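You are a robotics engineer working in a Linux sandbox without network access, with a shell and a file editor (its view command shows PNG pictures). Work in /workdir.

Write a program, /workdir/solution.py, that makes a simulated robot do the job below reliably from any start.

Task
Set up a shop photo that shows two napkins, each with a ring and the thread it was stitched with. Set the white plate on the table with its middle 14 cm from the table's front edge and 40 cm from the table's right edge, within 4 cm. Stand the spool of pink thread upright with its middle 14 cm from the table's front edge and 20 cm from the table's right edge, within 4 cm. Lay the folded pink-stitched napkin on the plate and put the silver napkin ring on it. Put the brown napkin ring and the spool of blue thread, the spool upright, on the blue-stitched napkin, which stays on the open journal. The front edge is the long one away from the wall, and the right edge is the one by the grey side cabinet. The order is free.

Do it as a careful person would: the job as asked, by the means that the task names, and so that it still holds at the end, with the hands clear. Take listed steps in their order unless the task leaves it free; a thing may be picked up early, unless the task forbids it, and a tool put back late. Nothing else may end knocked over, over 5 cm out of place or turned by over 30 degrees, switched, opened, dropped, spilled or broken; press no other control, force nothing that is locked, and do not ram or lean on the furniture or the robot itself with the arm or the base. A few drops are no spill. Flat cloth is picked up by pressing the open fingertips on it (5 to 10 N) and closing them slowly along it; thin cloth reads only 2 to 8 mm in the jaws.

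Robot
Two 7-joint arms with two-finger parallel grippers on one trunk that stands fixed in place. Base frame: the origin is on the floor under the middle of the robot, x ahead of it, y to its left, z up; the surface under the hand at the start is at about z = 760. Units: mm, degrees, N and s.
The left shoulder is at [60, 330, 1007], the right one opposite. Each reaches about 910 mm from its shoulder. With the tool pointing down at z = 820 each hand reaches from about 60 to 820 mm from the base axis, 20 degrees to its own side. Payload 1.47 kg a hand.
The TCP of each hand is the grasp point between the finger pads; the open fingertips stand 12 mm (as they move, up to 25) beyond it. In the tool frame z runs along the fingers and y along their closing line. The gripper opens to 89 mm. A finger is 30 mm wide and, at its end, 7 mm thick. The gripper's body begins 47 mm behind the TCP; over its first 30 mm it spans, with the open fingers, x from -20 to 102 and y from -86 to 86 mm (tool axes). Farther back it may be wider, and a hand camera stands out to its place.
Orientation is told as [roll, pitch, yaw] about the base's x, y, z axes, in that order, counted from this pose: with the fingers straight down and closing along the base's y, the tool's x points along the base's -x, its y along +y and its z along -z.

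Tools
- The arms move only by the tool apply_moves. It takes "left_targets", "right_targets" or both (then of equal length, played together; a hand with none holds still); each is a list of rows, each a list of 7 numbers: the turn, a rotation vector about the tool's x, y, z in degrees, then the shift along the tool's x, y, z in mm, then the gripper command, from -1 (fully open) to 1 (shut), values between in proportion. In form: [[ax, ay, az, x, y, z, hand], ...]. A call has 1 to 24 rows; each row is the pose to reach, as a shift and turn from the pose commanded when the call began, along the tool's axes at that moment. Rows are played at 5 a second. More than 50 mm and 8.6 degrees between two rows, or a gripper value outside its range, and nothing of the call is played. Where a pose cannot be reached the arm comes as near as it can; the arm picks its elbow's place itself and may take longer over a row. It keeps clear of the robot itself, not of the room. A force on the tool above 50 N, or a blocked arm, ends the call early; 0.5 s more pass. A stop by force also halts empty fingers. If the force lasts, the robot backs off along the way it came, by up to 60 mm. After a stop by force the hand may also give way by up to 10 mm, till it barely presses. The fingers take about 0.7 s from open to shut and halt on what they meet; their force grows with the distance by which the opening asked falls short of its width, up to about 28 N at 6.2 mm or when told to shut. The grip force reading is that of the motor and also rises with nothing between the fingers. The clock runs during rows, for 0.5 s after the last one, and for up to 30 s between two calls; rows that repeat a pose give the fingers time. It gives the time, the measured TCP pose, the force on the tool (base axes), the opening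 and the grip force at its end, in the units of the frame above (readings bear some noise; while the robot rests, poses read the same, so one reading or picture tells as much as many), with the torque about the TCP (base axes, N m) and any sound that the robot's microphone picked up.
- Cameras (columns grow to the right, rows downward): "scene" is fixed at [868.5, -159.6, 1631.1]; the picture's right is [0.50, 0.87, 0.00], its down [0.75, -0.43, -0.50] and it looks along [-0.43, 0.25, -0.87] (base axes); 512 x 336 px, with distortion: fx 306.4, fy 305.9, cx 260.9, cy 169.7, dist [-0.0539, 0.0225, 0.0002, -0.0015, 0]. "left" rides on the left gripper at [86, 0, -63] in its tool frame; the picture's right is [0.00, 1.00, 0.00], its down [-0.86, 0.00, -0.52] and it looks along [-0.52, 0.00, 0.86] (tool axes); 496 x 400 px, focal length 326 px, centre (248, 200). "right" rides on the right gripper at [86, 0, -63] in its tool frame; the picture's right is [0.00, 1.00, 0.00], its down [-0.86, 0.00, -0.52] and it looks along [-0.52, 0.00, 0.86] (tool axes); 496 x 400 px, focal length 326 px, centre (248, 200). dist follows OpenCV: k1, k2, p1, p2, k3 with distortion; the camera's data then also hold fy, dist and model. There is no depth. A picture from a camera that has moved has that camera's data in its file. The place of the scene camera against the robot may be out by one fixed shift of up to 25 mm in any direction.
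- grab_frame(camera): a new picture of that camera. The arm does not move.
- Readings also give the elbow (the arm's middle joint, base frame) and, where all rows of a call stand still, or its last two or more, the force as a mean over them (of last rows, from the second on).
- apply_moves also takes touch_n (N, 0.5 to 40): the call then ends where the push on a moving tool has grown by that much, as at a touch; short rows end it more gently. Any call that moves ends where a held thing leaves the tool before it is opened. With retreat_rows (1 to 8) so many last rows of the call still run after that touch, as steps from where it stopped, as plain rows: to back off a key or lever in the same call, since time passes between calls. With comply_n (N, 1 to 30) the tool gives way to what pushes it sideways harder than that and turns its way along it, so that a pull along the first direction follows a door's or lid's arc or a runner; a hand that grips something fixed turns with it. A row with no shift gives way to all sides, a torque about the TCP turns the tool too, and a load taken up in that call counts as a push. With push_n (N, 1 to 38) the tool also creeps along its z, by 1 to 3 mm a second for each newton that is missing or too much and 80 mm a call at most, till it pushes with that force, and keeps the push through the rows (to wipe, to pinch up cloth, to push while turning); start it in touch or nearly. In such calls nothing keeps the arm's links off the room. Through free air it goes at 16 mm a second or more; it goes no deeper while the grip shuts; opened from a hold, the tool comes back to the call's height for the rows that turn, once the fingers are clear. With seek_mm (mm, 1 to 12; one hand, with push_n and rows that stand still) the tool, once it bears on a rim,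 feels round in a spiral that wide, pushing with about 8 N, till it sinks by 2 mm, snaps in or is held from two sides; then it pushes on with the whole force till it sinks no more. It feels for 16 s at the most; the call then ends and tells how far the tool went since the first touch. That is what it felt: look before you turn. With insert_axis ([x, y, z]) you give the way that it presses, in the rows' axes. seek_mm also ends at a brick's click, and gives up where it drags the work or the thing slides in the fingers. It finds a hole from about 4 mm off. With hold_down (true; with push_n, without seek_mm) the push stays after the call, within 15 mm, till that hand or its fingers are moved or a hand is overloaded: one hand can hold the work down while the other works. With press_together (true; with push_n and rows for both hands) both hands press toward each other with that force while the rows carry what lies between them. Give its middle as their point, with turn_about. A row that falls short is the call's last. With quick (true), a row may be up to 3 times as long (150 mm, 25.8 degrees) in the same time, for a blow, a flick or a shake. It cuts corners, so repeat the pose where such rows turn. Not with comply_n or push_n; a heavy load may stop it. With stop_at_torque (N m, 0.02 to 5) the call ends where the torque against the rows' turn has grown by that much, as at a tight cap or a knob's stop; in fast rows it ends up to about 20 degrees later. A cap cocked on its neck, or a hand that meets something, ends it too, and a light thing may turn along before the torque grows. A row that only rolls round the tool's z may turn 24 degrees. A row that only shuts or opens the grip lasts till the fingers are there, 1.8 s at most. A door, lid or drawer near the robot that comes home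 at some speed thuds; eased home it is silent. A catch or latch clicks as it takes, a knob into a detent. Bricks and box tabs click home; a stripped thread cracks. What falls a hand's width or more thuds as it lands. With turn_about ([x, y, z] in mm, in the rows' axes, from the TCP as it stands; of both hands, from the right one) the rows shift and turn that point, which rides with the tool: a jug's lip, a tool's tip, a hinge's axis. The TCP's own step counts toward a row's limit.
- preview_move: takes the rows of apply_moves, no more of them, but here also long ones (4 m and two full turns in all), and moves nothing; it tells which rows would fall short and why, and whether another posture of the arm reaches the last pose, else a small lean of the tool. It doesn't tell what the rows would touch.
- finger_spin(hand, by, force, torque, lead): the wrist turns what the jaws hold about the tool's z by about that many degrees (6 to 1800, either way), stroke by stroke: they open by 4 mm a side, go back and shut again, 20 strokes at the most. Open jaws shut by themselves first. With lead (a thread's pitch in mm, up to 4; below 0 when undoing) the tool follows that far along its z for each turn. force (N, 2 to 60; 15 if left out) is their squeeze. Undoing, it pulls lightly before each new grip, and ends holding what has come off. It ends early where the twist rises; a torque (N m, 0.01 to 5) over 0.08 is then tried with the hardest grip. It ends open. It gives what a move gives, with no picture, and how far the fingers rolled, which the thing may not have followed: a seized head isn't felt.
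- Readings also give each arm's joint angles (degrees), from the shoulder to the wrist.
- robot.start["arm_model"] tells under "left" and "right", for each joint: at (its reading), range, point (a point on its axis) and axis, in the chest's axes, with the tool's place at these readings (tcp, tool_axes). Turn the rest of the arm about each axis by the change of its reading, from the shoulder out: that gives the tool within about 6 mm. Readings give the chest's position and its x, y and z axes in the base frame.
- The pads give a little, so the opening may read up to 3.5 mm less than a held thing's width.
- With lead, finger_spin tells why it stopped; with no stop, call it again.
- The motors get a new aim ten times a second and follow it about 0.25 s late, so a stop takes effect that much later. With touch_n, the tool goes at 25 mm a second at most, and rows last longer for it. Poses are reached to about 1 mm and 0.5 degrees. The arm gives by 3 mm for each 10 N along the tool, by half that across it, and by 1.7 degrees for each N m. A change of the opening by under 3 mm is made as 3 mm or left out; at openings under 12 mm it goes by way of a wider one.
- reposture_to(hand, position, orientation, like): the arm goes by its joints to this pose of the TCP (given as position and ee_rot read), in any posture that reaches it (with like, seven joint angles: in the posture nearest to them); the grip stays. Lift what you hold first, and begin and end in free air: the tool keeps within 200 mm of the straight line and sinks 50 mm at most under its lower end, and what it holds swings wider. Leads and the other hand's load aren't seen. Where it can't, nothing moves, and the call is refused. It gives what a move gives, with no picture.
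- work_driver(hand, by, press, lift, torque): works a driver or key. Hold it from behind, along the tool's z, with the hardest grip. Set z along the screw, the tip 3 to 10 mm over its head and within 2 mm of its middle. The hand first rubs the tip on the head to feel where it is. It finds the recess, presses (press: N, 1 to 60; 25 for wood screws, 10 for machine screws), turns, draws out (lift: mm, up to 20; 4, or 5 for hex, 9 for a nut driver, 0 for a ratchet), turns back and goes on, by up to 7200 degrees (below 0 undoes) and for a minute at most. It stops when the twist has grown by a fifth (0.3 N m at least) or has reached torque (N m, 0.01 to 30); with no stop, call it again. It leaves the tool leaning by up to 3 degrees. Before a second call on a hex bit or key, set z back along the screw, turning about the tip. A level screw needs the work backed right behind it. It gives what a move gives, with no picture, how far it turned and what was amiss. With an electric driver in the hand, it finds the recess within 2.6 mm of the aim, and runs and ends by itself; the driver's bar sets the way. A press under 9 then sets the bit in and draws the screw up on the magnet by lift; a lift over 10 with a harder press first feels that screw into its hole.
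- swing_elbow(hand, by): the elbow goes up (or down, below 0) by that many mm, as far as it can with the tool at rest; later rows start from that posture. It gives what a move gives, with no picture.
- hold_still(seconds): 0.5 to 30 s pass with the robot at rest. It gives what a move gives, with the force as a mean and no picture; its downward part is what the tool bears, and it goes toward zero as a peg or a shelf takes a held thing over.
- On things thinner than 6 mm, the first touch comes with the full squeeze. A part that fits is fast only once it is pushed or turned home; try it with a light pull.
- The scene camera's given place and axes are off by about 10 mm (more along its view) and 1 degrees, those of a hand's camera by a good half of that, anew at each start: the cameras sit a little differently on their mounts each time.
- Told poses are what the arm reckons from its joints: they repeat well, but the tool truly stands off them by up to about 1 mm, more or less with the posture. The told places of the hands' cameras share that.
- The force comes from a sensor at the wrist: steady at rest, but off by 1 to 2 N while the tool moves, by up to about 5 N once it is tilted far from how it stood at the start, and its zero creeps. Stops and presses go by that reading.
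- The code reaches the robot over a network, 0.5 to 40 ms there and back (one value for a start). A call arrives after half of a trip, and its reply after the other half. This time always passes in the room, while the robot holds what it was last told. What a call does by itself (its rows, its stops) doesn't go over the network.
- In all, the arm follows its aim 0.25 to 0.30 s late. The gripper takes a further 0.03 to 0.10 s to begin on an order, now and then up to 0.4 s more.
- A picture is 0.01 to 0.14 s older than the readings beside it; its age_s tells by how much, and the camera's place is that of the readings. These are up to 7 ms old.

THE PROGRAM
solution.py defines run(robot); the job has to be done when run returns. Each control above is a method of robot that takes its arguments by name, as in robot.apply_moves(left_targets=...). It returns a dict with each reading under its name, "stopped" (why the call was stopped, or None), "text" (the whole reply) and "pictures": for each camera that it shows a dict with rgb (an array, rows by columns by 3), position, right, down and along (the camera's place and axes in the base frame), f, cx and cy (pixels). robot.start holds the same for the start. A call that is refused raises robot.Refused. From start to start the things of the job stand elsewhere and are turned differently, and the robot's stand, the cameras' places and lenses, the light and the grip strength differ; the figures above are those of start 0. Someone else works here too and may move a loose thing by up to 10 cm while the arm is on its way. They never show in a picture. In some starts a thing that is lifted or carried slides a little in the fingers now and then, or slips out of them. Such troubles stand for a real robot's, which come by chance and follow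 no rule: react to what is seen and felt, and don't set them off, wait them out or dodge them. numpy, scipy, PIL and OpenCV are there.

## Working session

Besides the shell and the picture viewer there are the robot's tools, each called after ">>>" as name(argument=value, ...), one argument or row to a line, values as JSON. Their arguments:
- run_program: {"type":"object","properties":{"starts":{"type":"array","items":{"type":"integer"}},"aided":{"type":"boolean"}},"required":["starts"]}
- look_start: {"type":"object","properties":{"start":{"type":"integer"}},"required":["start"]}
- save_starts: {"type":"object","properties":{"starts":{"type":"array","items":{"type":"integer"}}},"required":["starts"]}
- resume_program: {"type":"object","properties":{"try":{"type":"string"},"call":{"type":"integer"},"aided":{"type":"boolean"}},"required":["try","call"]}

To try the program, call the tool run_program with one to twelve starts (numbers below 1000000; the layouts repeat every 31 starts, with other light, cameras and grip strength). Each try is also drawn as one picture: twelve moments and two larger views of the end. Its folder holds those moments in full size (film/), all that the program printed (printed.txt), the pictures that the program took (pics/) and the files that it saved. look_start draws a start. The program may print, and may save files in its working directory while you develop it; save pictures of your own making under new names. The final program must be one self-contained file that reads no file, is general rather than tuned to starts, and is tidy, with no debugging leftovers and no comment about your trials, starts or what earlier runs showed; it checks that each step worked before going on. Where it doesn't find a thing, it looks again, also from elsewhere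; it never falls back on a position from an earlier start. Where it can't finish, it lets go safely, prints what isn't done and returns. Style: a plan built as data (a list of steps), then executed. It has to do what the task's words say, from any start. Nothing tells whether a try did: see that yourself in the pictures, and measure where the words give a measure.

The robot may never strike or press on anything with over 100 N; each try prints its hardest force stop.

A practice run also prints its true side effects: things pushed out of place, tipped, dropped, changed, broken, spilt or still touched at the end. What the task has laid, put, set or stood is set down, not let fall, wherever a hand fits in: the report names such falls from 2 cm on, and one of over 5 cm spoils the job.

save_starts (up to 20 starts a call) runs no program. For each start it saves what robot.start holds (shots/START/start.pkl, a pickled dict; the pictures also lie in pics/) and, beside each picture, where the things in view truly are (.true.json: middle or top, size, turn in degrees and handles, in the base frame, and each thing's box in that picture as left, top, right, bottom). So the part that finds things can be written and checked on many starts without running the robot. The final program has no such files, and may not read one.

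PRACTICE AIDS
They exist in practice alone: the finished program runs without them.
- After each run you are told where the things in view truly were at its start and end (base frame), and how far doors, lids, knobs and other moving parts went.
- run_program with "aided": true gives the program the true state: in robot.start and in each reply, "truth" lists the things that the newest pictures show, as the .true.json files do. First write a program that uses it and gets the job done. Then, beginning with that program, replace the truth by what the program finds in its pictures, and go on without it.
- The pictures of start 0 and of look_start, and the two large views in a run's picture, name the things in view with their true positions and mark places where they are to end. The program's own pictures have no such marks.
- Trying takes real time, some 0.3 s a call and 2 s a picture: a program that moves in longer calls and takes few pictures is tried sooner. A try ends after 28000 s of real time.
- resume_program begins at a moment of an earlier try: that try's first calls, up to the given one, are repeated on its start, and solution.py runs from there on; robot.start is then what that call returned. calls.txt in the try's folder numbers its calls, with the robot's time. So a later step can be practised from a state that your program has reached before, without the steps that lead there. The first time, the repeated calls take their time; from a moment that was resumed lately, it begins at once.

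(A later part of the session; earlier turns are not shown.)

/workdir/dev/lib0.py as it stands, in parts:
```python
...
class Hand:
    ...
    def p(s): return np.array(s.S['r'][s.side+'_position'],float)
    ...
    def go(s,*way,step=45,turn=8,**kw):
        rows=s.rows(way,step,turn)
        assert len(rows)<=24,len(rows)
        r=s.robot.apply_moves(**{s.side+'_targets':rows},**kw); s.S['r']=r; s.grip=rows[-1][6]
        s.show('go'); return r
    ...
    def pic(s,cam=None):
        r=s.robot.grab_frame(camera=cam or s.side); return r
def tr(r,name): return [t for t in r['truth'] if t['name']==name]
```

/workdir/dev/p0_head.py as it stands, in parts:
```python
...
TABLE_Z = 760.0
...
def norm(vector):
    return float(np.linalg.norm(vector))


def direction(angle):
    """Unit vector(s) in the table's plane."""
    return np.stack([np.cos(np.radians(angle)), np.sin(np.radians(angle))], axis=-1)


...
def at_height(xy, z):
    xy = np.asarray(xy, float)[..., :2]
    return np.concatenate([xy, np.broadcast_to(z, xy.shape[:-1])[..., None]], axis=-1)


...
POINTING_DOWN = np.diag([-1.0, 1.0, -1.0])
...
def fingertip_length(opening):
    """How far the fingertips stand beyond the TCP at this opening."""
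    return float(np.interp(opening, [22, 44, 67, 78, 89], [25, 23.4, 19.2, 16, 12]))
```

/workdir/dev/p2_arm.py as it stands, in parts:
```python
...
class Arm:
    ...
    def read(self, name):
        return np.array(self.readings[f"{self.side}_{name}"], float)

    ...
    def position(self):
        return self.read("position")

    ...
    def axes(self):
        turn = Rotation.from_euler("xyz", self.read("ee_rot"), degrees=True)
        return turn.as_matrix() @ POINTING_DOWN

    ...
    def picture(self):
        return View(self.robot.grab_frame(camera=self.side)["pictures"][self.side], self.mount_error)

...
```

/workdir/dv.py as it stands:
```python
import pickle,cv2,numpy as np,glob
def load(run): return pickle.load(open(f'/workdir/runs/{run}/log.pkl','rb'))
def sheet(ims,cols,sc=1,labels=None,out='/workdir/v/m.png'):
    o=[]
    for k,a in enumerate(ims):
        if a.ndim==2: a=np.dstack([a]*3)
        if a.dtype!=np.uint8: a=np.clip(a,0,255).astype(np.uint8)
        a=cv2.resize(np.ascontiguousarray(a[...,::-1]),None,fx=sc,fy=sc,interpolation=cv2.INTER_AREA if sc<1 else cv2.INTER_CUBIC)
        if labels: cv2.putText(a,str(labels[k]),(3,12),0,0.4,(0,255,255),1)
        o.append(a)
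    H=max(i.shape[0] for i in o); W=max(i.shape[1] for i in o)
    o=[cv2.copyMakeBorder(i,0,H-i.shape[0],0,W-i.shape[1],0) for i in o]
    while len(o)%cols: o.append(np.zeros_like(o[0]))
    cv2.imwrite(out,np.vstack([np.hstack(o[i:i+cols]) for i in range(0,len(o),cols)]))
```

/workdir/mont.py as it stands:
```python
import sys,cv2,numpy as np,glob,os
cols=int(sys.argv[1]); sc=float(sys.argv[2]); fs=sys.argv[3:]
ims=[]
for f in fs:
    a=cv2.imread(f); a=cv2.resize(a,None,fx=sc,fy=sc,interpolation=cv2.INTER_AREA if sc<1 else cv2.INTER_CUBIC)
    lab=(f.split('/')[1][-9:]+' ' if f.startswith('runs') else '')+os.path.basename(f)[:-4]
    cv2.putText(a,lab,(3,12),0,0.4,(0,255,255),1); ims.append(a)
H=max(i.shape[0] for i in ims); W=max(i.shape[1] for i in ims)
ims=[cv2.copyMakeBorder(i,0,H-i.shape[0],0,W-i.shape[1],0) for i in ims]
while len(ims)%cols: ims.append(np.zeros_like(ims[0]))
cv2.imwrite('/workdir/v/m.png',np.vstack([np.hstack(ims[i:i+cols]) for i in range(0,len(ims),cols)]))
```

View /workdir/v/m.png

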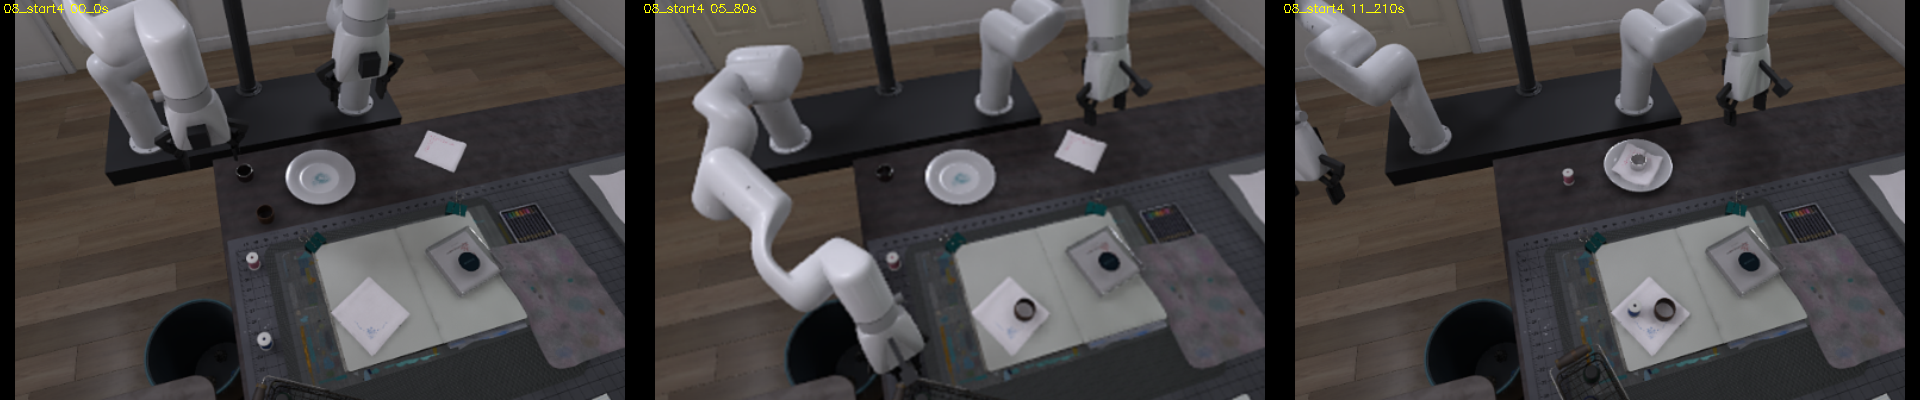

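```bash
cd /workdir; python3 -c "
from dv import *
L=load('008_start9')
for i in range(29,31): print(i,L[i]['tag'],L[i]['read']['left_position'],L[i]['read']['left_ee_rot'],L[i]['read']['left_joint angles'])
L=load('008_start4')
for i,e in enumerate(L):
    for t in e['truth']:
        if t['name'] in ('wire basket','basket handle'): print(i,e['tag'],t['name'],t['centre'])
sheet([L[i]['pic']['rgb'] for i in (23,24,25,26,27,29)],6,0.6,[L[i]['tag'] for i in (23,24,25,26,27,29)],'v/a.png')
"; python3 mont.py 3 0.8 $(ls runs/008_start4/film/*.png | sed -n '7,9p');  grep -A7 -m1 " over brown" runs/008_start8/log.txt | cut -c1-120; sed -n 40,47p runs/008_start8/calls.txt
```

```text
29 hover plate [285.2, 357.7, 830.1] [0.1, 0.0, 105.8] [-119.6, 98.4, 109.1, 167.0, -73.1, 102.5, -26.4]
30 push [285.1, 358.1, 811.7] [0.1, 0.0, 105.8] [-117.2, 114.7, 102.9, 167.7, -82.8, 116.8, -24.8]
3 calib basket handle [887.0, -116.0, 835.0]
4 calib basket handle [887.0, -116.0, 835.0]
5 calib basket handle [887.0, -116.0, 835.0]
6 calib basket handle [887.0, -116.0, 835.0]
7 calib basket handle [887.0, -116.0, 835.0]
8 calib basket handle [887.0, -116.0, 835.0]
9 calib basket handle [887.0, -116.0, 835.0]
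9 calib wire basket [940.0, -12.0, 802.0]
10 calib basket handle [887.0, -116.0, 835.0]
11 calib basket handle [887.0, -116.0, 835.0]
21 near blue basket handle [887.0, -116.0, 835.0]
21 near blue wire basket [940.0, -12.0, 802.0]
22 hover blue basket handle [887.0, -116.0, 835.0]
22 hover blue wire basket [940.0, -12.0, 802.0]
23 hover blue basket handle [887.0, -116.0, 835.0]
23 hover blue wire basket [940.0, -12.0, 802.0]
24 down blue basket handle [887.0, -116.0, 835.0]
24 down blue wire basket [940.0, -12.0, 802.0]
25 shut blue basket handle [887.0, -116.0, 835.0]
25 shut blue wire basket [940.0, -12.0, 802.0]
26 lift blue basket handle [887.0, -116.0, 835.0]
26 lift blue wire basket [940.0, -12.0, 802.0]
27 over blue basket handle [822.0, -35.0, 836.0]
28 set blue basket handle [822.0, -35.0, 836.0]
29 after blue basket handle [822.0, -35.0, 836.0]
47 near pink basket handle [822.0, -35.0, 836.0]
48 hover pink basket handle [822.0, -35.0, 836.0]
49 down pink basket handle [822.0, -35.0, 836.0]
50 shut pink basket handle [822.0, -35.0, 836.0]
51 lift pink basket handle [822.0, -35.0, 836.0]
61.3 over brown left [813.8, 124.1, 837.9] F [0.0, 0.8, 0.2] w 46.1 27.3  
pic 18 left over brown
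   TRUE brown [483.0, -70.0, 823.0] -> [819.0, 123.0, 823.0] 0 None None
62.7 set brown left [813.3, 124.9, 823.2] F [0.1, 0.9, 0.3] w 46.1 26.7  
65.2 set brown left [812.9, 123.9, 813.5] F [-0.3, 0.2, 1.7] w 46.1 26.9 stopped in row 10 (left hand): the force on the
pic 19 left set brown
   TRUE brown [819.0, 123.0, 823.0] -> [818.0, 123.0, 799.0] 0 None None
   TRUE bnap [816.0, 93.0, 785.0] -> [820.0, 106.0, 785.0] None 789.0 0.27
40 56.6 s apply_moves
41 56.7 s grab_frame
42 58.0 s apply_moves
43 58.1 s grab_frame
44 61.3 s apply_moves
45 61.3 s grab_frame
46 62.7 s apply_moves
47 65.2 s apply_moves
```

View /workdir/v/a.png

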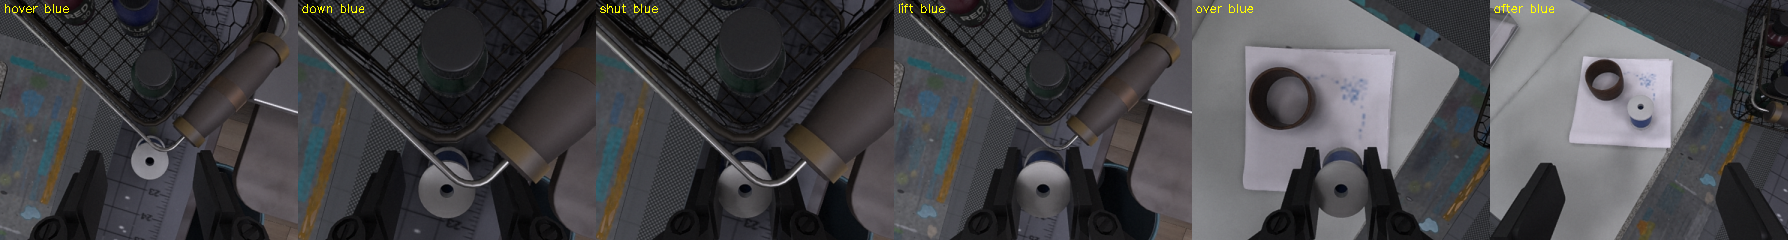

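View /workdir/v/m.png

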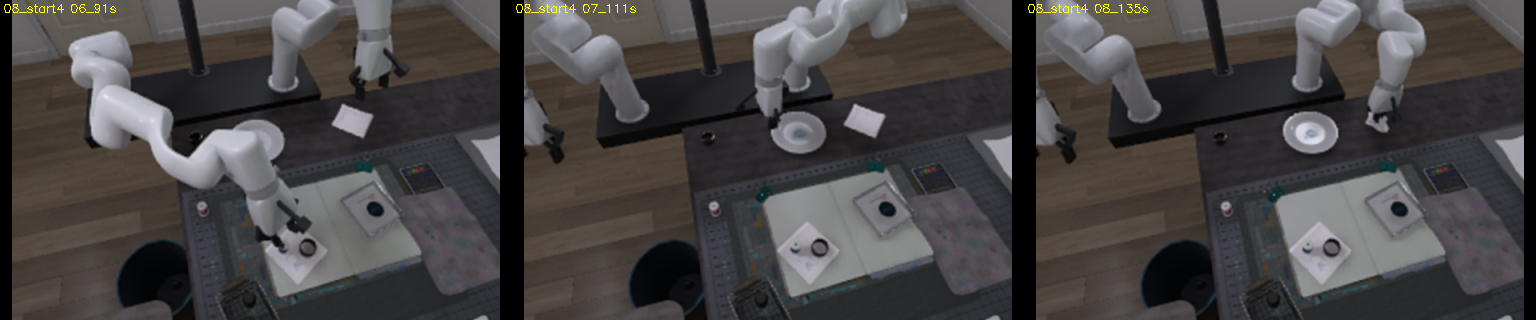

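```bash
cd /workdir; cat > dev/e5.py <<'E'
def run(robot):
    S={'r':robot.start}; L=Hand(robot,'left',S); L.grip=1
    Q=L.R; p=L.p
    def t():
        r=L.pic(); print([x['centre'] for x in tr(r,'blue stitched napkin')+tr(r,'napkin ring')])
    L.go(([p[0],p[1],823],Q),step=5,touch_n=2); t()
    for z in (818,816,814.5,813):
        L.go(([p[0],p[1],z],Q),step=1.5,touch_n=2); t()
E
cat dev/lib0.py dev/e5.py > solution.py
```

```text
(no output)
```

>>> resume_program(
  try="008_start8",
  call=44,
  aided=true,
)

```text
start 8: the program ran to its end; ended at 67 s after 10 calls; force stops 0; side effects: ring brown is still touched; picture: runs/009_start8/film.png
truly, at the start (base frame, mm): white plate middle [380.0, 103.0, 768.0], turned 76.0 degrees; table front strip top [395.0, 580.0, 760.0], turned -90.0 degrees; thread spool middle [659.0, -139.0, 783.0], turned 21.0 degrees; thread spool middle [806.0, -124.0, 783.0], turned -25.0 degrees; blue stitched napkin middle [816.0, 93.0, 785.0], its own corners [[900.0, 68.0, 783.0], [898.0, 74.0, 785.0], [894.0, 71.0, 786.0], [895.0, 69.0, 786.0]], 27% lying open; napkin ring middle [483.0, -70.0, 774.0], turned -46.0 degrees; pink stitched napkin middle [395.0, 460.0, 762.0], its own corners [[308.0, 460.0, 761.0], [311.0, 455.0, 762.0], [313.0, 458.0, 763.0], [312.0, 461.0, 763.0]], 27% lying open; napkin ring middle [299.0, -144.0, 774.0], turned -97.0 degrees; right clip lever middle [614.0, 20.0, 788.0], turned to -1.3 degrees (shut -29.0, open 20.0); binder clip middle [602.0, 11.0, 780.0], turned -52.0 degrees; left clip lever middle [612.0, 398.0, 788.0], turned to -1.4 degrees (shut -29.0, open 20.0); binder clip middle [599.0, 406.0, 780.0], turned -123.0 degrees; art journal middle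 [769.0, 116.0, 775.0], turned -90.0 degrees; napkin box lid middle [750.0, 343.0, 808.0], turned to -0.0 degrees (shut 0.0, open 150.0)
truly, at the end (base frame, mm): white plate middle [380.0, 103.0, 768.0], turned 76.0 degrees; table front strip top [395.0, 580.0, 760.0], turned -90.0 degrees; thread spool middle [659.0, -139.0, 783.0], turned 21.0 degrees; thread spool middle [806.0, -124.0, 783.0], turned -25.0 degrees; blue stitched napkin middle [816.0, 93.0, 785.0], its own corners [[900.0, 69.0, 783.0], [898.0, 74.0, 785.0], [894.0, 71.0, 786.0], [895.0, 69.0, 786.0]], 27% lying open; napkin ring middle [818.0, 123.0, 799.0], turned -19.0 degrees; pink stitched napkin middle [395.0, 460.0, 762.0], its own corners [[308.0, 460.0, 761.0], [311.0, 455.0, 762.0], [313.0, 458.0, 763.0], [312.0, 461.0, 763.0]], 27% lying open; napkin ring middle [299.0, -144.0, 774.0], turned -97.0 degrees; art journal middle [769.0, 116.0, 775.0], turned -90.0 degrees; stained plastic board middle [777.0, 79.0, 767.0], turned -90.0 degrees; glass work board middle [816.0, 201.0, 764.0], turned -90.0 degrees; journal cover middle [770.0, 325.0, 776.0], turned to -0.0 degrees (shut 180.0, open 0.0); right clip lever middle [614.0, 20.0, 788.0], turned to -1.3 degrees (shut -29.0, open 20.0); napkin box lid middle [750.0, 343.0, 808.0], turned to -0.0 degrees (shut 0.0, open 150.0); clear napkin box middle [754.0, 344.0, 795.0], turned -76.0 degrees; red stitched napkin middle [754.0, 345.0, 786.0], its own corners [[680.0, 389.0, 786.0], [680.0, 386.0, 786.0], [684.0, 387.0, 788.0], [684.0, 390.0, 788.0]], 27% lying open
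truly, parts that move: right clip lever turns from -29 (shut) to 20 (open) degrees: -1.3 at the start, -1.3 to -1.3 on the way, -1.3 at the end; left clip lever turns from -29 (shut) to 20 (open) degrees: -1.4 at the start, -1.4 to -1.4 on the way, -1.4 at the end; napkin box lid turns from 0 (shut) to 150 (open) degrees: -0 at the start, -0 to -0 on the way, -0 at the end; journal cover turns from 180 (shut) to 0 (open) degrees: -0 at the start, -0 to -0 on the way, -0 at the end; basket handle turns from 0 (shut) to 180 (open) degrees: -0 at the start, -0 to -0 on the way, -0 at the end
go left 62.4 [814.2 123.8 822.8] [0.0, 20.2, 164.5] F [0.1, 1.0, 0.5] w 46.1 27.0 
[[816.0, 93.0, 785.0], [819.0, 123.0, 809.0], [299.0, -144.0, 774.0]]
go left 63.8 [813.5 124.  817.9] [0.0, 20.2, 164.5] F [0.4, 0.9, 0.4] w 46.1 26.5 
[[816.0, 93.0, 785.0], [818.0, 123.0, 804.0], [299.0, -144.0, 774.0]]
go left 64.8 [813.9 124.  815.8] [0.0, 20.2, 164.5] F [0.2, 1.0, 0.4] w 46.1 27.0 
[[816.0, 93.0, 785.0], [818.0, 123.0, 801.0], [299.0, -144.0, 774.0]]
go left 65.6 [813.6 123.9 814.6] [0.0, 20.2, 164.5] F [-0.1, 0.8, 0.3] w 46.1 27.3 
[[816.0, 93.0, 785.0], [818.0, 123.0, 800.0], [299.0, -144.0, 774.0]]
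go left 66.6 [813.7 124.  813.6] [0.0, 20.2, 164.5] F [-0.3, 0.7, 0.7] w 46.1 26.8 
[[816.0, 93.0, 785.0], [818.0, 123.0, 799.0], [299.0, -144.0, 774.0]]
```

```bash
cd /workdir; cat > dev/p1a_view.py <<'E'
# ---------------------------------------------------------------- pictures

class View:
    """A hand camera's picture together with the place it was taken from."""

    def __init__(self, picture, mount_error, fingers):
        self.rgb = picture["rgb"].astype(np.float32)
        self.focal, self.centre = picture["f"], np.array([picture["cx"], picture["cy"]]) - 0.5
        self.told_axes = np.column_stack([picture["right"], picture["down"], picture["along"]])
        self.told_position = np.array(picture["position"], float)
        self.correct(mount_error)
        hidden = np.zeros(self.rgb.shape[:2], np.uint8)
        for corners in fingers:
            cv2.fillConvexPoly(hidden, cv2.convexHull(self.project(corners).astype(np.int32)), 1)
        self.clear = 1 - cv2.dilate(hidden, np.ones((9, 9))).astype(np.float32)

    def correct(self, mount_error):
        """Allow for the camera's shift and turn on its mount, given in its own axes."""
        self.position = self.told_position + self.told_axes @ mount_error[:3]
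        self.axes = self.told_axes @ Rotation.from_rotvec(mount_error[3:], degrees=True).as_matrix()

    def project(self, points):
        local = (points - self.position) @ self.axes
        return self.centre + self.focal * local[..., :2] / np.maximum(local[..., 2:], 1.0)

    def rays(self, pixels):
        rays = at_height((pixels - self.centre) / self.focal, 1.0) @ self.axes.T
        return rays / np.linalg.norm(rays, axis=-1, keepdims=True)

    def slide(self, point, z):
        """The point at height z on the line of sight through `point`."""
        sight = point - self.position
        return self.position + sight * (z - self.position[2]) / sight[..., 2:]

    def sample(self, points):
        """The colours at an array of points, and whether each one is in view."""
        pixels = self.project(points).astype(np.float32).reshape(-1, points.shape[-2], 2)
        colours = cv2.remap(self.rgb, pixels, None, cv2.INTER_LINEAR, borderMode=cv2.BORDER_REPLICATE)
        seen = cv2.remap(self.clear, pixels, None, cv2.INTER_LINEAR) > 0.99
        return colours.reshape(points.shape), seen.reshape(points.shape[:-1])

    def top_view(self, z, cell=1.0):
        """The picture laid on the level plane at height z: grid points, colours, visibility."""
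        rows, columns = self.clear.shape
        rays = self.rays(np.array(list(product((0, columns), (0, rows))), float))
        rays[:, 2] = np.minimum(rays[:, 2], -0.6)
        outline = self.slide(self.position + rays, z)[:, :2]
        ticks = [np.arange(low, high, cell) for low, high in zip(outline.min(0), outline.max(0))]
        points = at_height(np.stack(np.meshgrid(*ticks), axis=-1), z)
        return (points, *self.sample(points))


def fit_mount_error(views):
    """The camera's offset on its mount that makes the views' lines of sight to shared details meet."""
    sift, matcher = cv2.SIFT_create(900, contrastThreshold=0.015), cv2.BFMatcher()
    details = []
    for view in views:
        grey = cv2.createCLAHE(3.0, (4, 4)).apply(view.rgb.mean(2).astype(np.uint8))
        mask = cv2.erode(view.clear.astype(np.uint8), np.ones((41, 41)))
        spots, descriptors = sift.detectAndCompute(grey, mask)
        if len(spots) > 10:
            details.append((view, np.array([spot.pt for spot in spots]), descriptors))
    pairs = []
    for (one, pixels_1, looks_1), (two, pixels_2, looks_2) in combinations(details, 2):
        matches = [best for best, second in matcher.knnMatch(looks_1, looks_2, k=2)
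                   if best.distance < 0.75 * second.distance]
        pairs.append((one, pixels_1[[match.queryIdx for match in matches]],
                      two, pixels_2[[match.trainIdx for match in matches]]))

    def misses(error):
        for view in views:
            view.correct(error)
        gaps = [error / [40, 40, 40, 4, 4, 4]]
        for one, pixels_1, two, pixels_2 in pairs:
            normal = np.cross(one.rays(pixels_1), two.rays(pixels_2))
            gaps.append(normal @ (two.position - one.position) / (np.linalg.norm(normal, axis=1) + 1e-6))
        return np.concatenate(gaps)

    error = np.zeros(6)
    for scale in (5.0, 0.7):
        error = least_squares(misses, error, loss="cauchy", f_scale=scale).x
    return error, int(np.sum(np.abs(misses(error)[6:]) < 1.0))


E
cat > ev.py <<'E'
import sys,os,time
from dv import *
src=''.join(open(f).read() for f in sorted(glob.glob('/workdir/dev/p[01]*.py')))
exec(src)
def fingers_of(p,A,w):
    tip=fingertip_length(w)
    sh=[(x,y,tip) for x in (-10,10) for y in (w/2,w/2+8)]+[(x,y,tip-25) for x in (-15,15) for y in (w/2,w/2+12)]+[(x,y,-47) for x in (-15,15) for y in (w/2,w/2+30)]
    return [p+(np.array(sh)*[1,s,1])@A.T for s in (1,-1)]
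def mk(e,err=np.zeros(6)):
    c=e['cam']; r=e['read']; A=Rotation.from_euler('xyz',r[c+'_ee_rot'],degrees=True).as_matrix()@POINTING_DOWN
    return View(e['pic'],err,fingers_of(np.array(r[c+'_position']),A,r[c+'_gripper_width']))
def calib(run,L):
    f=f'/workdir/runs/{run}/cal.pkl'
    if not os.path.exists(f):
        pickle.dump({c:fit_mount_error([mk(e) for e in L if e['cam']==c and e['tag']=='calib']) for c in ('left','right')},open(f,'wb'))
    return pickle.load(open(f,'rb'))
def runs(pat='00[78]_*'): return sorted([r.split('/')[-2] for r in glob.glob(f'/workdir/runs/{pat}/log.pkl')],key=lambda r:(r[:3],int(r.split('start')[1])))
def each(pat='00[78]_*',cond=lambda e:True):
    for r in runs(pat):
        L=load(r); C=calib(r,L)
        for i,e in enumerate(L):
            if e['cam']!='scene' and cond(e): yield r,i,e,mk(e,C[e['cam']][0])
np.set_printoptions(precision=1,suppress=True,linewidth=200)
E
python3 -c "
from ev import *
for r in runs():
    L=load(r); t=time.time(); C=calib(r,L); print(r,C['left'],C['right'],round(time.time()-t,1))
ims=[];lab=[]
for r,i,e,v in each(cond=lambda e:e['tag'] in('hover brown','hover pink')):
    k=e['known'][e['tag'][6:]]; c=np.array(k['centre']); c[2]=k['foot_top_z'][1]; R=k['size'][0]/2
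    im=np.clip(v.rgb*1.5,0,255).astype(np.uint8).copy(); im[v.clear<.5,2]+=60
    for p in v.project(c+at_height(direction(np.arange(0,360,15.))*R,0)): im[int(round(p[1])),int(round(p[0]))]=(0,255,0)
    ims.append(im[140:340,130:366]); lab.append(r[4:]+e['cam'])
sheet(ims[:32],8,1,lab)
"
```

```text
007_start0 (array([-0.8,  6.3,  1.7, -0.1,  0.1, -0.2]), 475) (array([-1.8, -1.1, -4.4,  0. ,  0.3, -0.8]), 1037) 0.8
007_start1 (array([-4.6,  4. ,  4.7,  0.1,  0.5, -0. ]), 699) (array([ 3.1,  5.3,  9.1, -0.4,  0.2,  1.1]), 1088) 0.7
007_start2 (array([  2.4,   1.2, -10.2,  -0.4,  -0.8,   0.6]), 675) (array([ 0.8, -5. , -2.7,  0.4,  0.3,  0.2]), 576) 0.7
007_start3 (array([-2.3, -2.9, 10.8,  0.1, -0.1,  0.1]), 830) (array([ 2.6, -1.2,  9.6,  0.1, -0.1, -1.2]), 1013) 0.9
008_start4 (array([ 1.9,  2.3,  6.7, -0.1,  0.1, -0.5]), 360) (array([ 1.7, -1.3, -2.4, -0.2, -1.2, -7.1]), 848) 0.7
008_start5 (array([ -1.1,   1.2, -11. ,   1.4,  -0.4,  -0.1]), 847) (array([ 5.9,  1.4,  1.3,  0.2, -0.5, -0.3]), 764) 0.7
008_start6 (array([ 1. , -4.7, -2.1,  0.2,  0.1, -1.2]), 724) (array([ 0.1,  1.7, 13.6, -0.1, -0.4, -0.3]), 1012) 0.7
008_start7 (array([ 0.9, -5.9,  5.1, -0.1, -0.3,  1.4]), 1299) (array([-0.6,  1.2,  7.6, -0.5,  0.7, -1.3]), 1030) 0.8
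008_start8 (array([  1.9,   1.2, -11.2,  -0.2,   0.5,   0.6]), 1397) (array([ 2.3, -2.1, -3.5, -0.6, -0.9,  1. ]), 1198) 0.7
008_start9 (array([ 2. , -3. ,  6.9, -0. , -0.7, -0.2]), 820) (array([ 5.7,  0.7, 11.1, -0.2,  0.3, -0.3]), 1072) 0.7
008_start10 (array([-6.3, 12.2, -9.6,  0.8,  0.2,  2.4]), 509) (array([-2.3, -2.3, -1.4,  0.4, -0.2, -0.6]), 1042) 0.7
008_start11 (array([-11.6,   1.9,  -9.5,   1.3,   0.9,   3.9]), 403) (array([-5.1,  5.8,  4.8, -0.3,  0.5, -0.1]), 404) 0.8
008_start12 (array([ 6.6,  3.5, -1.4,  0.5, -0.1,  1. ]), 908) (array([-2.5,  1.9,  0.1,  0.1, -0. , -0.3]), 1048) 0.7
008_start13 (array([ 3.8, -3.4,  1.6,  0.2,  0.4,  0.8]), 907) (array([-0.3, -0.4,  6.6, -0.2,  0.5,  0.1]), 1036) 0.7
```

View /workdir/v/m.png

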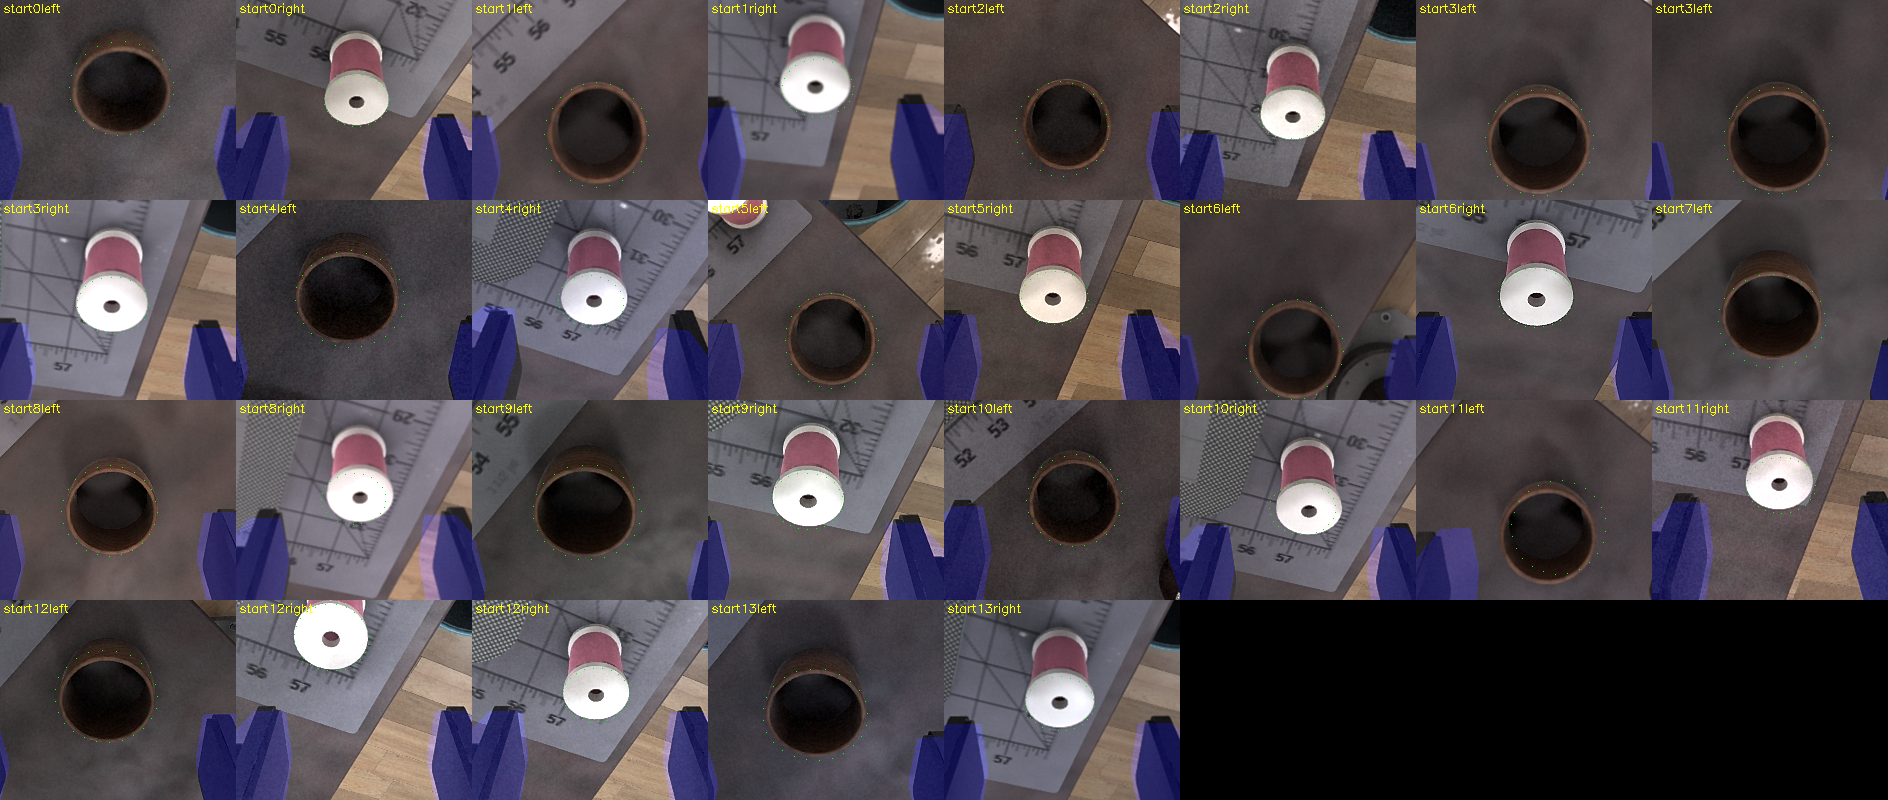

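```bash
cd /workdir; python3 -c "
from ev import *
ims=[];lab=[]
for r in ['007_start0','008_start4','008_start11']:
    L=load(r); C=calib(r,L)
    for tag in ('survey','after blue','after silver'):
        e=[e for e in L if e['tag']==tag][-1]; v=mk(e,C[e['cam']][0])
        g=np.log(cv2.GaussianBlur(v.rgb,(0,0),1.5)+4)
        m=(g[...,0]+g[...,2])/2-g[...,1]; w=g[...,0]-g[...,2]
        ims+= [v.rgb, 128+(w*400-40 if tag=='survey' else m*1500)]; lab+=[r+tag,'']
sheet(ims,6,0.62,lab)
"
```

```text
(no output)
```

View /workdir/v/m.png

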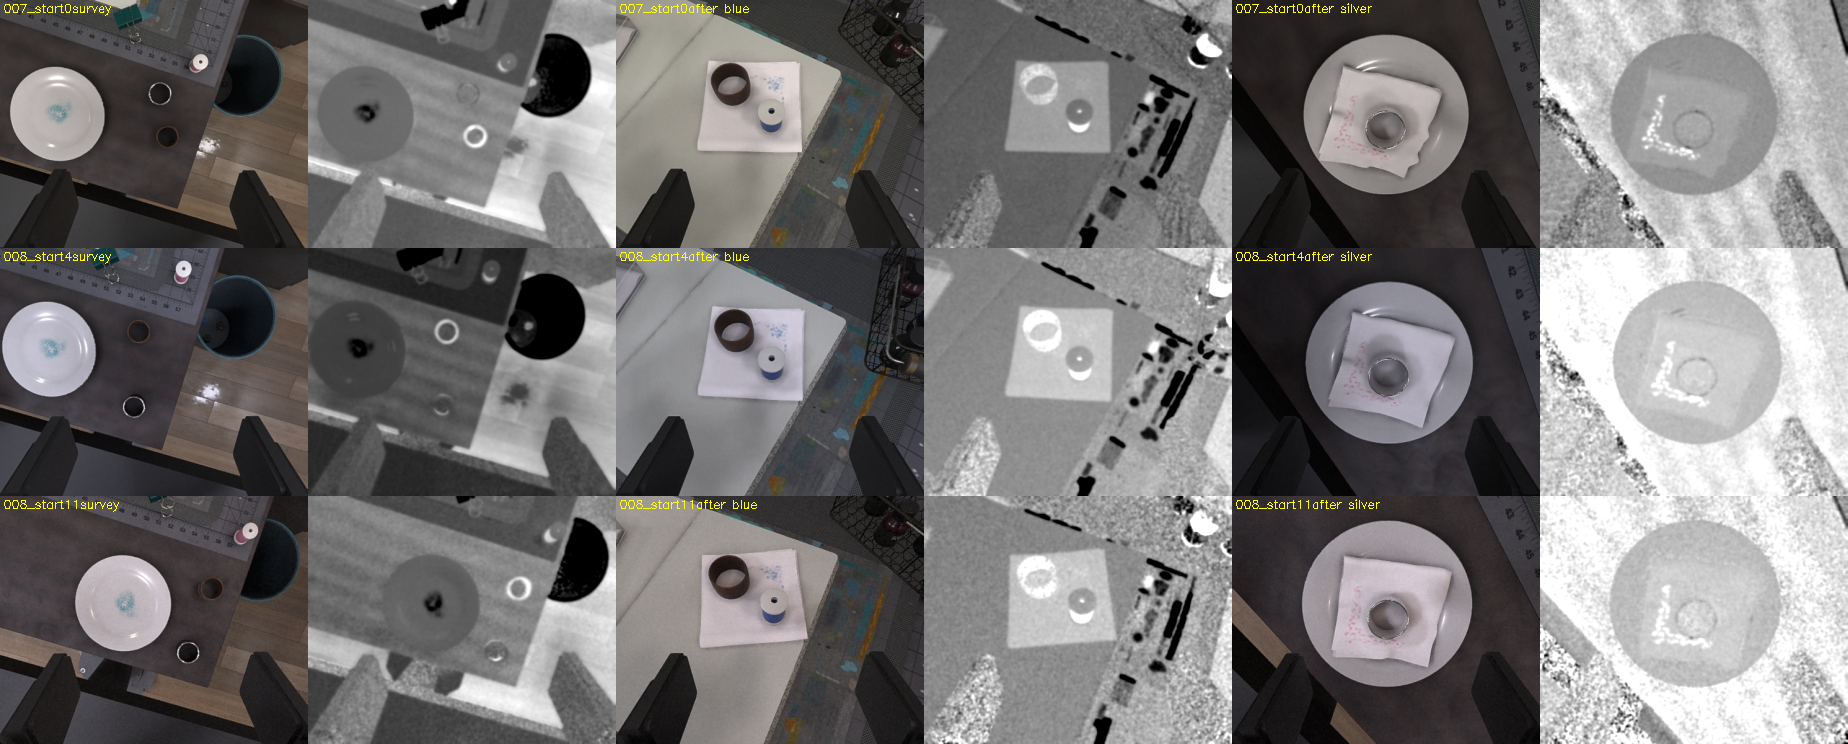

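```bash
cd /workdir; cat > dev/p1a_view.py <<'E'
# ---------------------------------------------------------------- pictures

class Camera:
    """What has been learnt about one hand camera."""

    def __init__(self):
        self.mount_error = np.zeros(6)    # shift and turn on its mount, in its own axes
        self.cast = np.zeros(3)           # the log colour that white things take on

    def calibrate(self, views):
        """Fit colour cast and mount to overlapping views; return how many details agree."""
        colours = np.concatenate([view.log_rgb[view.rgb.max(2) < 250] for view in views])[::5]
        white = colours[brightness(colours) > np.percentile(brightness(colours), 88)]
        self.cast = np.median(white - white.mean(1, keepdims=True), axis=0)
        pairs = shared_details(views)
        count = sum(len(pair[1]) for pair in pairs)
        restraint = np.sqrt(1 + count / 200) / np.array([4, 4, 8, 0.6, 0.6, 0.7])

        def gaps(error):
            """By how much the two lines of sight to each detail miss each other."""
            self.mount_error = error
            result = [np.zeros(0)]
            for one, pixels_1, two, pixels_2 in pairs:
                normal = np.cross(one.rays(pixels_1), two.rays(pixels_2))
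                normal /= np.linalg.norm(normal, axis=1, keepdims=True) + 1e-9
                result.append(normal @ (two.position - one.position))
            return np.concatenate(result)

        def cost(error, limit):
            return np.append(limit * np.tanh(gaps(error) / limit), restraint * error)

        error = np.zeros(6)
        for limit in (12.0, 4.0, 1.5):
            error = least_squares(cost, error, args=(limit,)).x
        return int(np.sum(np.abs(gaps(error)) < 1.0))


class View:
    """A hand camera's picture together with the place it was taken from."""

    def __init__(self, picture, camera, fingers):
        self.camera, self.fingers, self.rgb = camera, fingers, picture["rgb"]
        self.log_rgb = np.log(self.rgb.astype(np.float32) + 5)
        self.focal, self.centre = picture["f"], np.array([picture["cx"], picture["cy"]]) - 0.5
        self.told_axes = np.column_stack([picture["right"], picture["down"], picture["along"]])
        self.told_position = np.array(picture["position"], float)

    @property
    def position(self):
        return self.told_position + self.told_axes @ self.camera.mount_error[:3]

    @property
    def axes(self):
        turn = Rotation.from_rotvec(self.camera.mount_error[3:], degrees=True)
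        return self.told_axes @ turn.as_matrix()

    def clear(self, margin=4):
        """Mask of the pixels that the hand's own fingers don't cover."""
        mask = np.ones(self.rgb.shape[:2], np.uint8)
        for corners in self.fingers:
            cv2.fillConvexPoly(mask, cv2.convexHull(self.project(corners).astype(np.int32)), 0)
        return cv2.erode(mask, np.ones((2 * margin + 1,) * 2))

    def project(self, points):
        local = (points - self.position) @ self.axes
        return self.centre + self.focal * local[..., :2] / np.maximum(local[..., 2:], 1.0)

    def rays(self, pixels):
        return at_height((pixels - self.centre) / self.focal, 1.0) @ self.axes.T

    def slide(self, point, z):
        """The point at height z on the line of sight through `point`."""
        sight = point - self.position
        return self.position + sight * (z - self.position[2]) / sight[..., 2:]

    def sample(self, points):
        """The white-balanced log colours at an array of points, and which of them are in view."""
        pixels = self.project(points).astype(np.float32).reshape(-1, points.shape[-2], 2)
        colours = cv2.remap(self.log_rgb, pixels, None, cv2.INTER_LINEAR,
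                            borderMode=cv2.BORDER_REPLICATE) - self.camera.cast.astype(np.float32)
        seen = cv2.remap(self.clear(), pixels, None, cv2.INTER_NEAREST) > 0
        return colours.reshape(points.shape), seen.reshape(points.shape[:-1])


class Map:
    """A view laid on the level plane at height z, in square cells about a pixel wide."""

    def __init__(self, view, z, coarse=1.0):
        rows, columns = view.rgb.shape[:2]
        rays = view.rays(np.array(list(product((0, columns), (0, rows))), float))
        rays[:, 2] = np.minimum(rays[:, 2], -0.8)
        outline = view.slide(view.position + rays, z)[:, :2]
        self.cell = coarse * max(0.5, (view.position[2] - z) / view.focal)
        ticks = [np.arange(low, high, self.cell) for low, high in zip(outline.min(0), outline.max(0))]
        self.points = at_height(np.stack(np.meshgrid(*ticks), axis=-1), z)
        self.colours, self.seen = view.sample(self.points)

    def blur(self, layer, millimetres):
        return cv2.GaussianBlur(layer.astype(np.float32), (0, 0), millimetres / self.cell)

    def annulus(self, inner, outer):
        """A kernel that averages between two radii, and the angle of each of its cells."""
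        ticks = self.cell * np.arange(-int(outer / self.cell) - 1, int(outer / self.cell) + 2)
        x, y = np.meshgrid(ticks, ticks)
        depth = np.minimum(np.hypot(x, y) - inner, outer - np.hypot(x, y))
        kernel = np.clip(depth / self.cell + 0.5, 0, 1)
        return kernel / kernel.sum(), np.arctan2(y, x)

    def around(self, layer, inner, outer):
        return correlate(layer, self.annulus(inner, outer)[0])

    def disc(self, radius):
        return (self.annulus(-radius, radius)[0] > 0).astype(np.uint8)

    def roundness(self, inner, outer):
        """For each cell, how well the edges between two radii from it run round it (at most 1)."""
        smooth = self.blur(self.colours, 0.8 * self.cell)
        slope = np.gradient(smooth, axis=1) + 1j * np.gradient(smooth, axis=0)
        energy = np.sum(np.abs(slope) ** 2, axis=2)
        grain = 3 * np.percentile(energy[self.seen], 40) + 2e-4
        edges = self.seen * np.sum(slope ** 2, axis=2) / (energy + grain)
        kernel, angle = self.annulus(inner, outer)
        return (correlate(edges.real, kernel * np.cos(2 * angle))
                + correlate(edges.imag, kernel * np.sin(2 * angle)))

    def peaks(self, score, least, spacing):
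        """The points where a score has a local top of at least `least`, best first."""
        size = 2 * int(spacing / self.cell) + 1
        tops = (score >= least) & (score == cv2.dilate(score, np.ones((size, size))))
        return self.points[tops][np.argsort(-score[tops])][:12]


def correlate(layer, kernel):
    return cv2.filter2D(layer.astype(np.float32), -1, kernel, borderType=cv2.BORDER_REPLICATE)


def brightness(colours):
    return colours.mean(-1)


def warmth(colours):
    return colours[..., 0] - colours[..., 2]


def magenta(colours):
    return (colours[..., 0] + colours[..., 2]) / 2 - colours[..., 1]


def shared_details(views):
    """For each pair of views, the pixels at which both show the same small details."""
    sift, matcher = cv2.SIFT_create(900, contrastThreshold=0.015), cv2.BFMatcher()
    details, pairs = [], []
    for view in views:
        grey = cv2.createCLAHE(3.0, (4, 4)).apply(cv2.cvtColor(view.rgb, cv2.COLOR_RGB2GRAY))
        spots, looks = sift.detectAndCompute(grey, view.clear(margin=30))
        if len(spots) > 10:
            details.append((view, np.array([spot.pt for spot in spots]), looks))
    for (one, pixels_1, looks_1), (two, pixels_2, looks_2) in combinations(details, 2):
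        matches = [best for best, second in matcher.knnMatch(looks_1, looks_2, k=2)
                   if best.distance < 0.75 * second.distance]
        first = pixels_1[[match.queryIdx for match in matches]]
        second = pixels_2[[match.trainIdx for match in matches]]
        apart = (one.slide(one.position + one.rays(first), TABLE_Z)
                 - two.slide(two.position + two.rays(second), TABLE_Z))
        same = np.linalg.norm(apart, axis=1) < 40
        pairs.append((one, first[same], two, second[same]))
    return pairs


E
cat > ev.py <<'E'
import sys,os,time
from dv import *
src=''.join(open(f).read() for f in sorted(glob.glob('/workdir/dev/p[01]*.py')))
exec(src)
def fingers_of(p,A,w):
    tip=fingertip_length(w)
    sh=np.array([(x,w/2+y,z) for x in (-15,15) for z,t in ((tip,7),(tip-35,14),(-47,30)) for y in (0,t)])
    return [p+(sh*[1,s,1])@A.T for s in (1,-1)]
def mk(e,cam):
    c=e['cam']; r=e['read']; A=Rotation.from_euler('xyz',r[c+'_ee_rot'],degrees=True).as_matrix()@POINTING_DOWN
    return View(e['pic'],cam,fingers_of(np.array(r[c+'_position']),A,r[c+'_gripper_width']))
def calib(run,L):
    f=f'/workdir/runs/{run}/cal2.pkl'
    if not os.path.exists(f):
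        out={}
        for c in ('left','right'):
            cam=Camera(); n=cam.calibrate([mk(e,cam) for e in L if e['cam']==c and e['tag'] in ('calib','survey','bnap')]); out[c]=(cam.mount_error,cam.cast,n)
        pickle.dump(out,open(f,'wb'))
    out={}
    for c,(m,w,n) in pickle.load(open(f,'rb')).items():
        out[c]=Camera(); out[c].mount_error=m; out[c].cast=w; out[c].n=n
    return out
def runs(pat='00[78]_*'): return sorted([r.split('/')[-2] for r in glob.glob(f'/workdir/runs/{pat}/log.pkl')],key=lambda r:(r[:3],int(r.split('start')[1])))
def each(pat='00[78]_*',cond=lambda e:True):
    for r in runs(pat):
        L=load(r); C=calib(r,L)
        for i,e in enumerate(L):
            if e['cam']!='scene' and cond(e): yield r,i,e,mk(e,C[e['cam']])
def true_top(e,i):
    k=e['known'].get(i)
    if k is None or not any(t==k for t in e['truth']): return None
    c=np.array(k['centre'])
    if 'foot_top_z' in k: c[2]=k['foot_top_z'][1]
    return c
def circle(c,r,n=48): return c+at_height(direction(np.arange(n)*360/n)*r,0)
def pc(a): return np.round(np.percentile(a,[0,2,10,50,90,98,100],axis=0).T,3).tolist() if len(a) else None
np.set_printoptions(precision=2,suppress=True,linewidth=200)
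E
cat > t1.py <<'E'
from ev import *
from collections import defaultdict
for r in runs():
    C=calib(r,load(r)); print(r,*[f"{C[c].mount_error.round(1)} {C[c].cast} {C[c].n}" for c in C])
S=defaultdict(list)
for r,i,e,v in each(cond=lambda e:e['tag'].split()[0] in ('survey','near','hover','after','final')):
    tops={k:true_top(e,k) for k in ('brown','silver')}
    for k,c in tops.items():
        if c is None or v.sample(circle(c,23))[1].mean()<.95 or norm((c-v.position)[:2])>0.9*(v.position[2]-c[2]): continue
        M=Map(v,c[2]); s=M.roundness(18.5,23); d=np.linalg.norm(M.points-c,axis=2)
        near=np.where(d<25,s,-1); j=np.unravel_index(near.argmax(),s.shape); p=M.points[j]
        far=s.copy()
        for kk in ('brown','silver'):
            q=np.array(e['known'][kk]['centre']); far[np.linalg.norm(M.points-v.slide(q,c[2]),axis=2)<40]=-1
        rim=v.sample(circle(p,20.8))[0]; out=v.sample(circle(p,30))[0]
        key=k+(' cloth' if c[2]>792 else ' table')
        S[key].append([s[j],d[j],far.max(),np.median(warmth(rim)),np.median(brightness(rim))-np.median(brightness(out))])
        if d[j]>3: print(r,i,e['tag'],key,np.array(S[key][-1]))
for k in S:
    print(k,len(S[k]))
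    for n,x in zip(('score','err','false','warm','bright'),pc(S[k])): print('   ',n,x)
E
python3 t1.py
```

```text
007_start0 [-0.9  6.1  0.9 -0.1  0.2 -0.5] [ 0.01 -0.01  0.  ] 513 [-1.7 -1.2 -4.5 -0.   0.3 -0.5] [ 0.03  0.01 -0.04] 1189
007_start1 [-4.6  3.7  4.4  0.   0.5 -0. ] [ 0.04 -0.02 -0.02] 756 [ 2.9  5.4  8.8 -0.4  0.2  0.5] [ 0.01  0.   -0.01] 1134
007_start2 [  1.9   1.8 -11.3  -0.3  -0.7  -0. ] [ 0.07 -0.   -0.06] 744 [ 0.9 -4.8 -3.4  0.4  0.3 -0.2] [ 0.03  0.01 -0.04] 608
007_start3 [-2.3 -2.9  9.9  0.1 -0.1  0.1] [ 0.02 -0.01 -0.01] 919 [ 2.4 -0.7  8.8  0.2 -0.1 -0.6] [ 0.01 -0.   -0.01] 1133
008_start4 [ 2.   2.7  4.9 -0.   0.  -0.2] [-0.01 -0.01  0.02] 398 [ 2.1 -1.8 -4.2 -0.3 -1.3  0.6] [-0.01 -0.01  0.02] 928
008_start5 [ -1.1   0.9 -10.4   1.3  -0.4  -0. ] [ 0.05 -0.01 -0.03] 928 [ 5.6  1.5  0.8  0.2 -0.5  0.2] [ 0.05  0.   -0.05] 775
008_start6 [ 1.1 -3.4 -4.5  0.4  0.   0.1] [ 0.03 -0.02 -0.01] 750 [-0.2  1.8 12.3 -0.  -0.4  0. ] [0. 0. 0.] 1049
008_start7 [ 0.7 -5.4  3.8  0.  -0.3  0.2] [ 0.02 -0.01 -0.01] 1459 [-0.3  1.   7.1 -0.6  0.6 -0.2] [ 0.03  0.   -0.04] 1077
008_start8 [  1.9   1.1 -11.3  -0.2   0.5   0.1] [ 0.06 -0.01 -0.04] 1530 [ 1.9 -1.2 -4.3 -0.4 -0.8  0.7] [ 0.02 -0.01 -0.02] 1388
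008_start9 [ 1.9 -2.9  5.7  0.  -0.7  0.3] [ 0.01  0.   -0.01] 1032 [ 5.6  0.8 10.1 -0.2  0.3  0.3] [ 0.    0.01 -0.01] 1126
008_start10 [-5.7 11.5 -8.2  0.7  0.1  0.4] [ 0.04 -0.01 -0.02] 580 [-2.2 -2.5 -1.4  0.4 -0.2  0.1] [ 0.02  0.   -0.02] 1163
008_start11 [-5.2 -3.   0.3  0.2 -0.1 -0. ] [ 0.03 -0.02 -0.01] 685 [-5.2  6.3  2.3 -0.2  0.5  0.2] [ 0.03 -0.01 -0.02] 469
008_start12 [ 6.5  3.2 -2.4  0.5 -0.1  0.2] [ 0.01 -0.   -0.01] 1053 [-2.5  1.9 -0.1  0.1 -0.  -0.4] [-0.    0.01 -0.  ] 1133
008_start13 [ 3.9 -3.4  1.2  0.2  0.4  0.6] [-0.03 -0.03  0.06] 1048 [-0.3 -0.2  6.1 -0.1  0.5  0. ] [-0.01  0.    0.01] 1141
007_start1 1 survey silver table [0.85 4.91 0.49 0.02 0.47]
007_start1 50 after silver silver cloth [ 0.53  6.97  0.33 -0.01 -0.23]
007_start2 1 survey silver table [ 0.79  3.01  0.35 -0.01  1.01]
007_start2 14 hover brown brown table [0.73 3.22 0.26 0.4  0.08]
007_start2 28 after blue brown cloth [ 0.77  3.03  0.29  0.32 -1.06]
007_start2 59 final silver cloth [ 0.48  3.26  0.43 -0.   -0.33]
007_start3 62 final silver cloth [ 0.54  8.85  0.48 -0.02 -0.24]
008_start4 55 final silver cloth [ 0.55  6.83  0.51 -0.   -0.22]
008_start6 54 final silver cloth [ 0.53  9.36  0.4  -0.01 -0.27]
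008_start8 1 survey silver table [0.82 3.33 0.48 0.04 0.2 ]
008_start8 55 final silver cloth [ 0.54  8.87  0.51 -0.02 -0.26]
008_start9 58 final silver cloth [ 0.52 14.51  0.45 -0.   -0.21]
008_start13 1 survey silver table [0.8  4.29 0.43 0.05 0.37]
008_start13 54 final silver cloth [ 0.54  9.31  0.49 -0.   -0.29]
brown table 44
    score [0.67, 0.673, 0.744, 0.82, 0.862, 0.881, 0.885]
    err [0.161, 0.198, 0.505, 1.233, 2.436, 2.989, 3.221]
    false [0.132, 0.146, 0.18, 0.311, 0.466, 0.493, 0.52]
    warm [0.257, 0.267, 0.281, 0.356, 0.414, 0.428, 0.444]
    bright [-0.065, -0.032, 0.045, 0.119, 0.222, 0.271, 0.274]
silver table 48
    score [0.71, 0.764, 0.787, 0.84, 0.888, 0.909, 0.925]
    err [0.126, 0.166, 0.392, 1.582, 2.912, 4.332, 4.91]
    false [0.115, 0.137, 0.182, 0.301, 0.471, 0.49, 0.52]
    warm [-0.05, -0.032, -0.014, 0.007, 0.033, 0.063, 0.076]
    bright [0.197, 0.309, 0.471, 0.857, 1.011, 1.45, 1.616]
brown cloth 27
    score [0.764, 0.77, 0.781, 0.834, 0.873, 0.889, 0.896]
    err [0.128, 0.129, 0.558, 1.508, 2.429, 2.898, 3.034]
    false [0.233, 0.234, 0.25, 0.307, 0.347, 0.374, 0.398]
    warm [0.195, 0.196, 0.225, 0.328, 0.371, 0.391, 0.401]
    bright [-1.314, -1.294, -1.256, -1.133, -0.953, -0.895, -0.862]
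silver cloth 26
    score [0.483, 0.485, 0.51, 0.533, 0.574, 0.605, 0.635]
    err [0.15, 0.288, 0.629, 1.948, 9.092, 11.935, 14.511]
    false [0.247, 0.248, 0.268, 0.372, 0.496, 0.51, 0.512]
    warm [-0.026, -0.024, -0.016, -0.003, 0.026, 0.057, 0.074]
    bright [-0.887, -0.819, -0.633, -0.397, -0.236, -0.214, -0.208]
```

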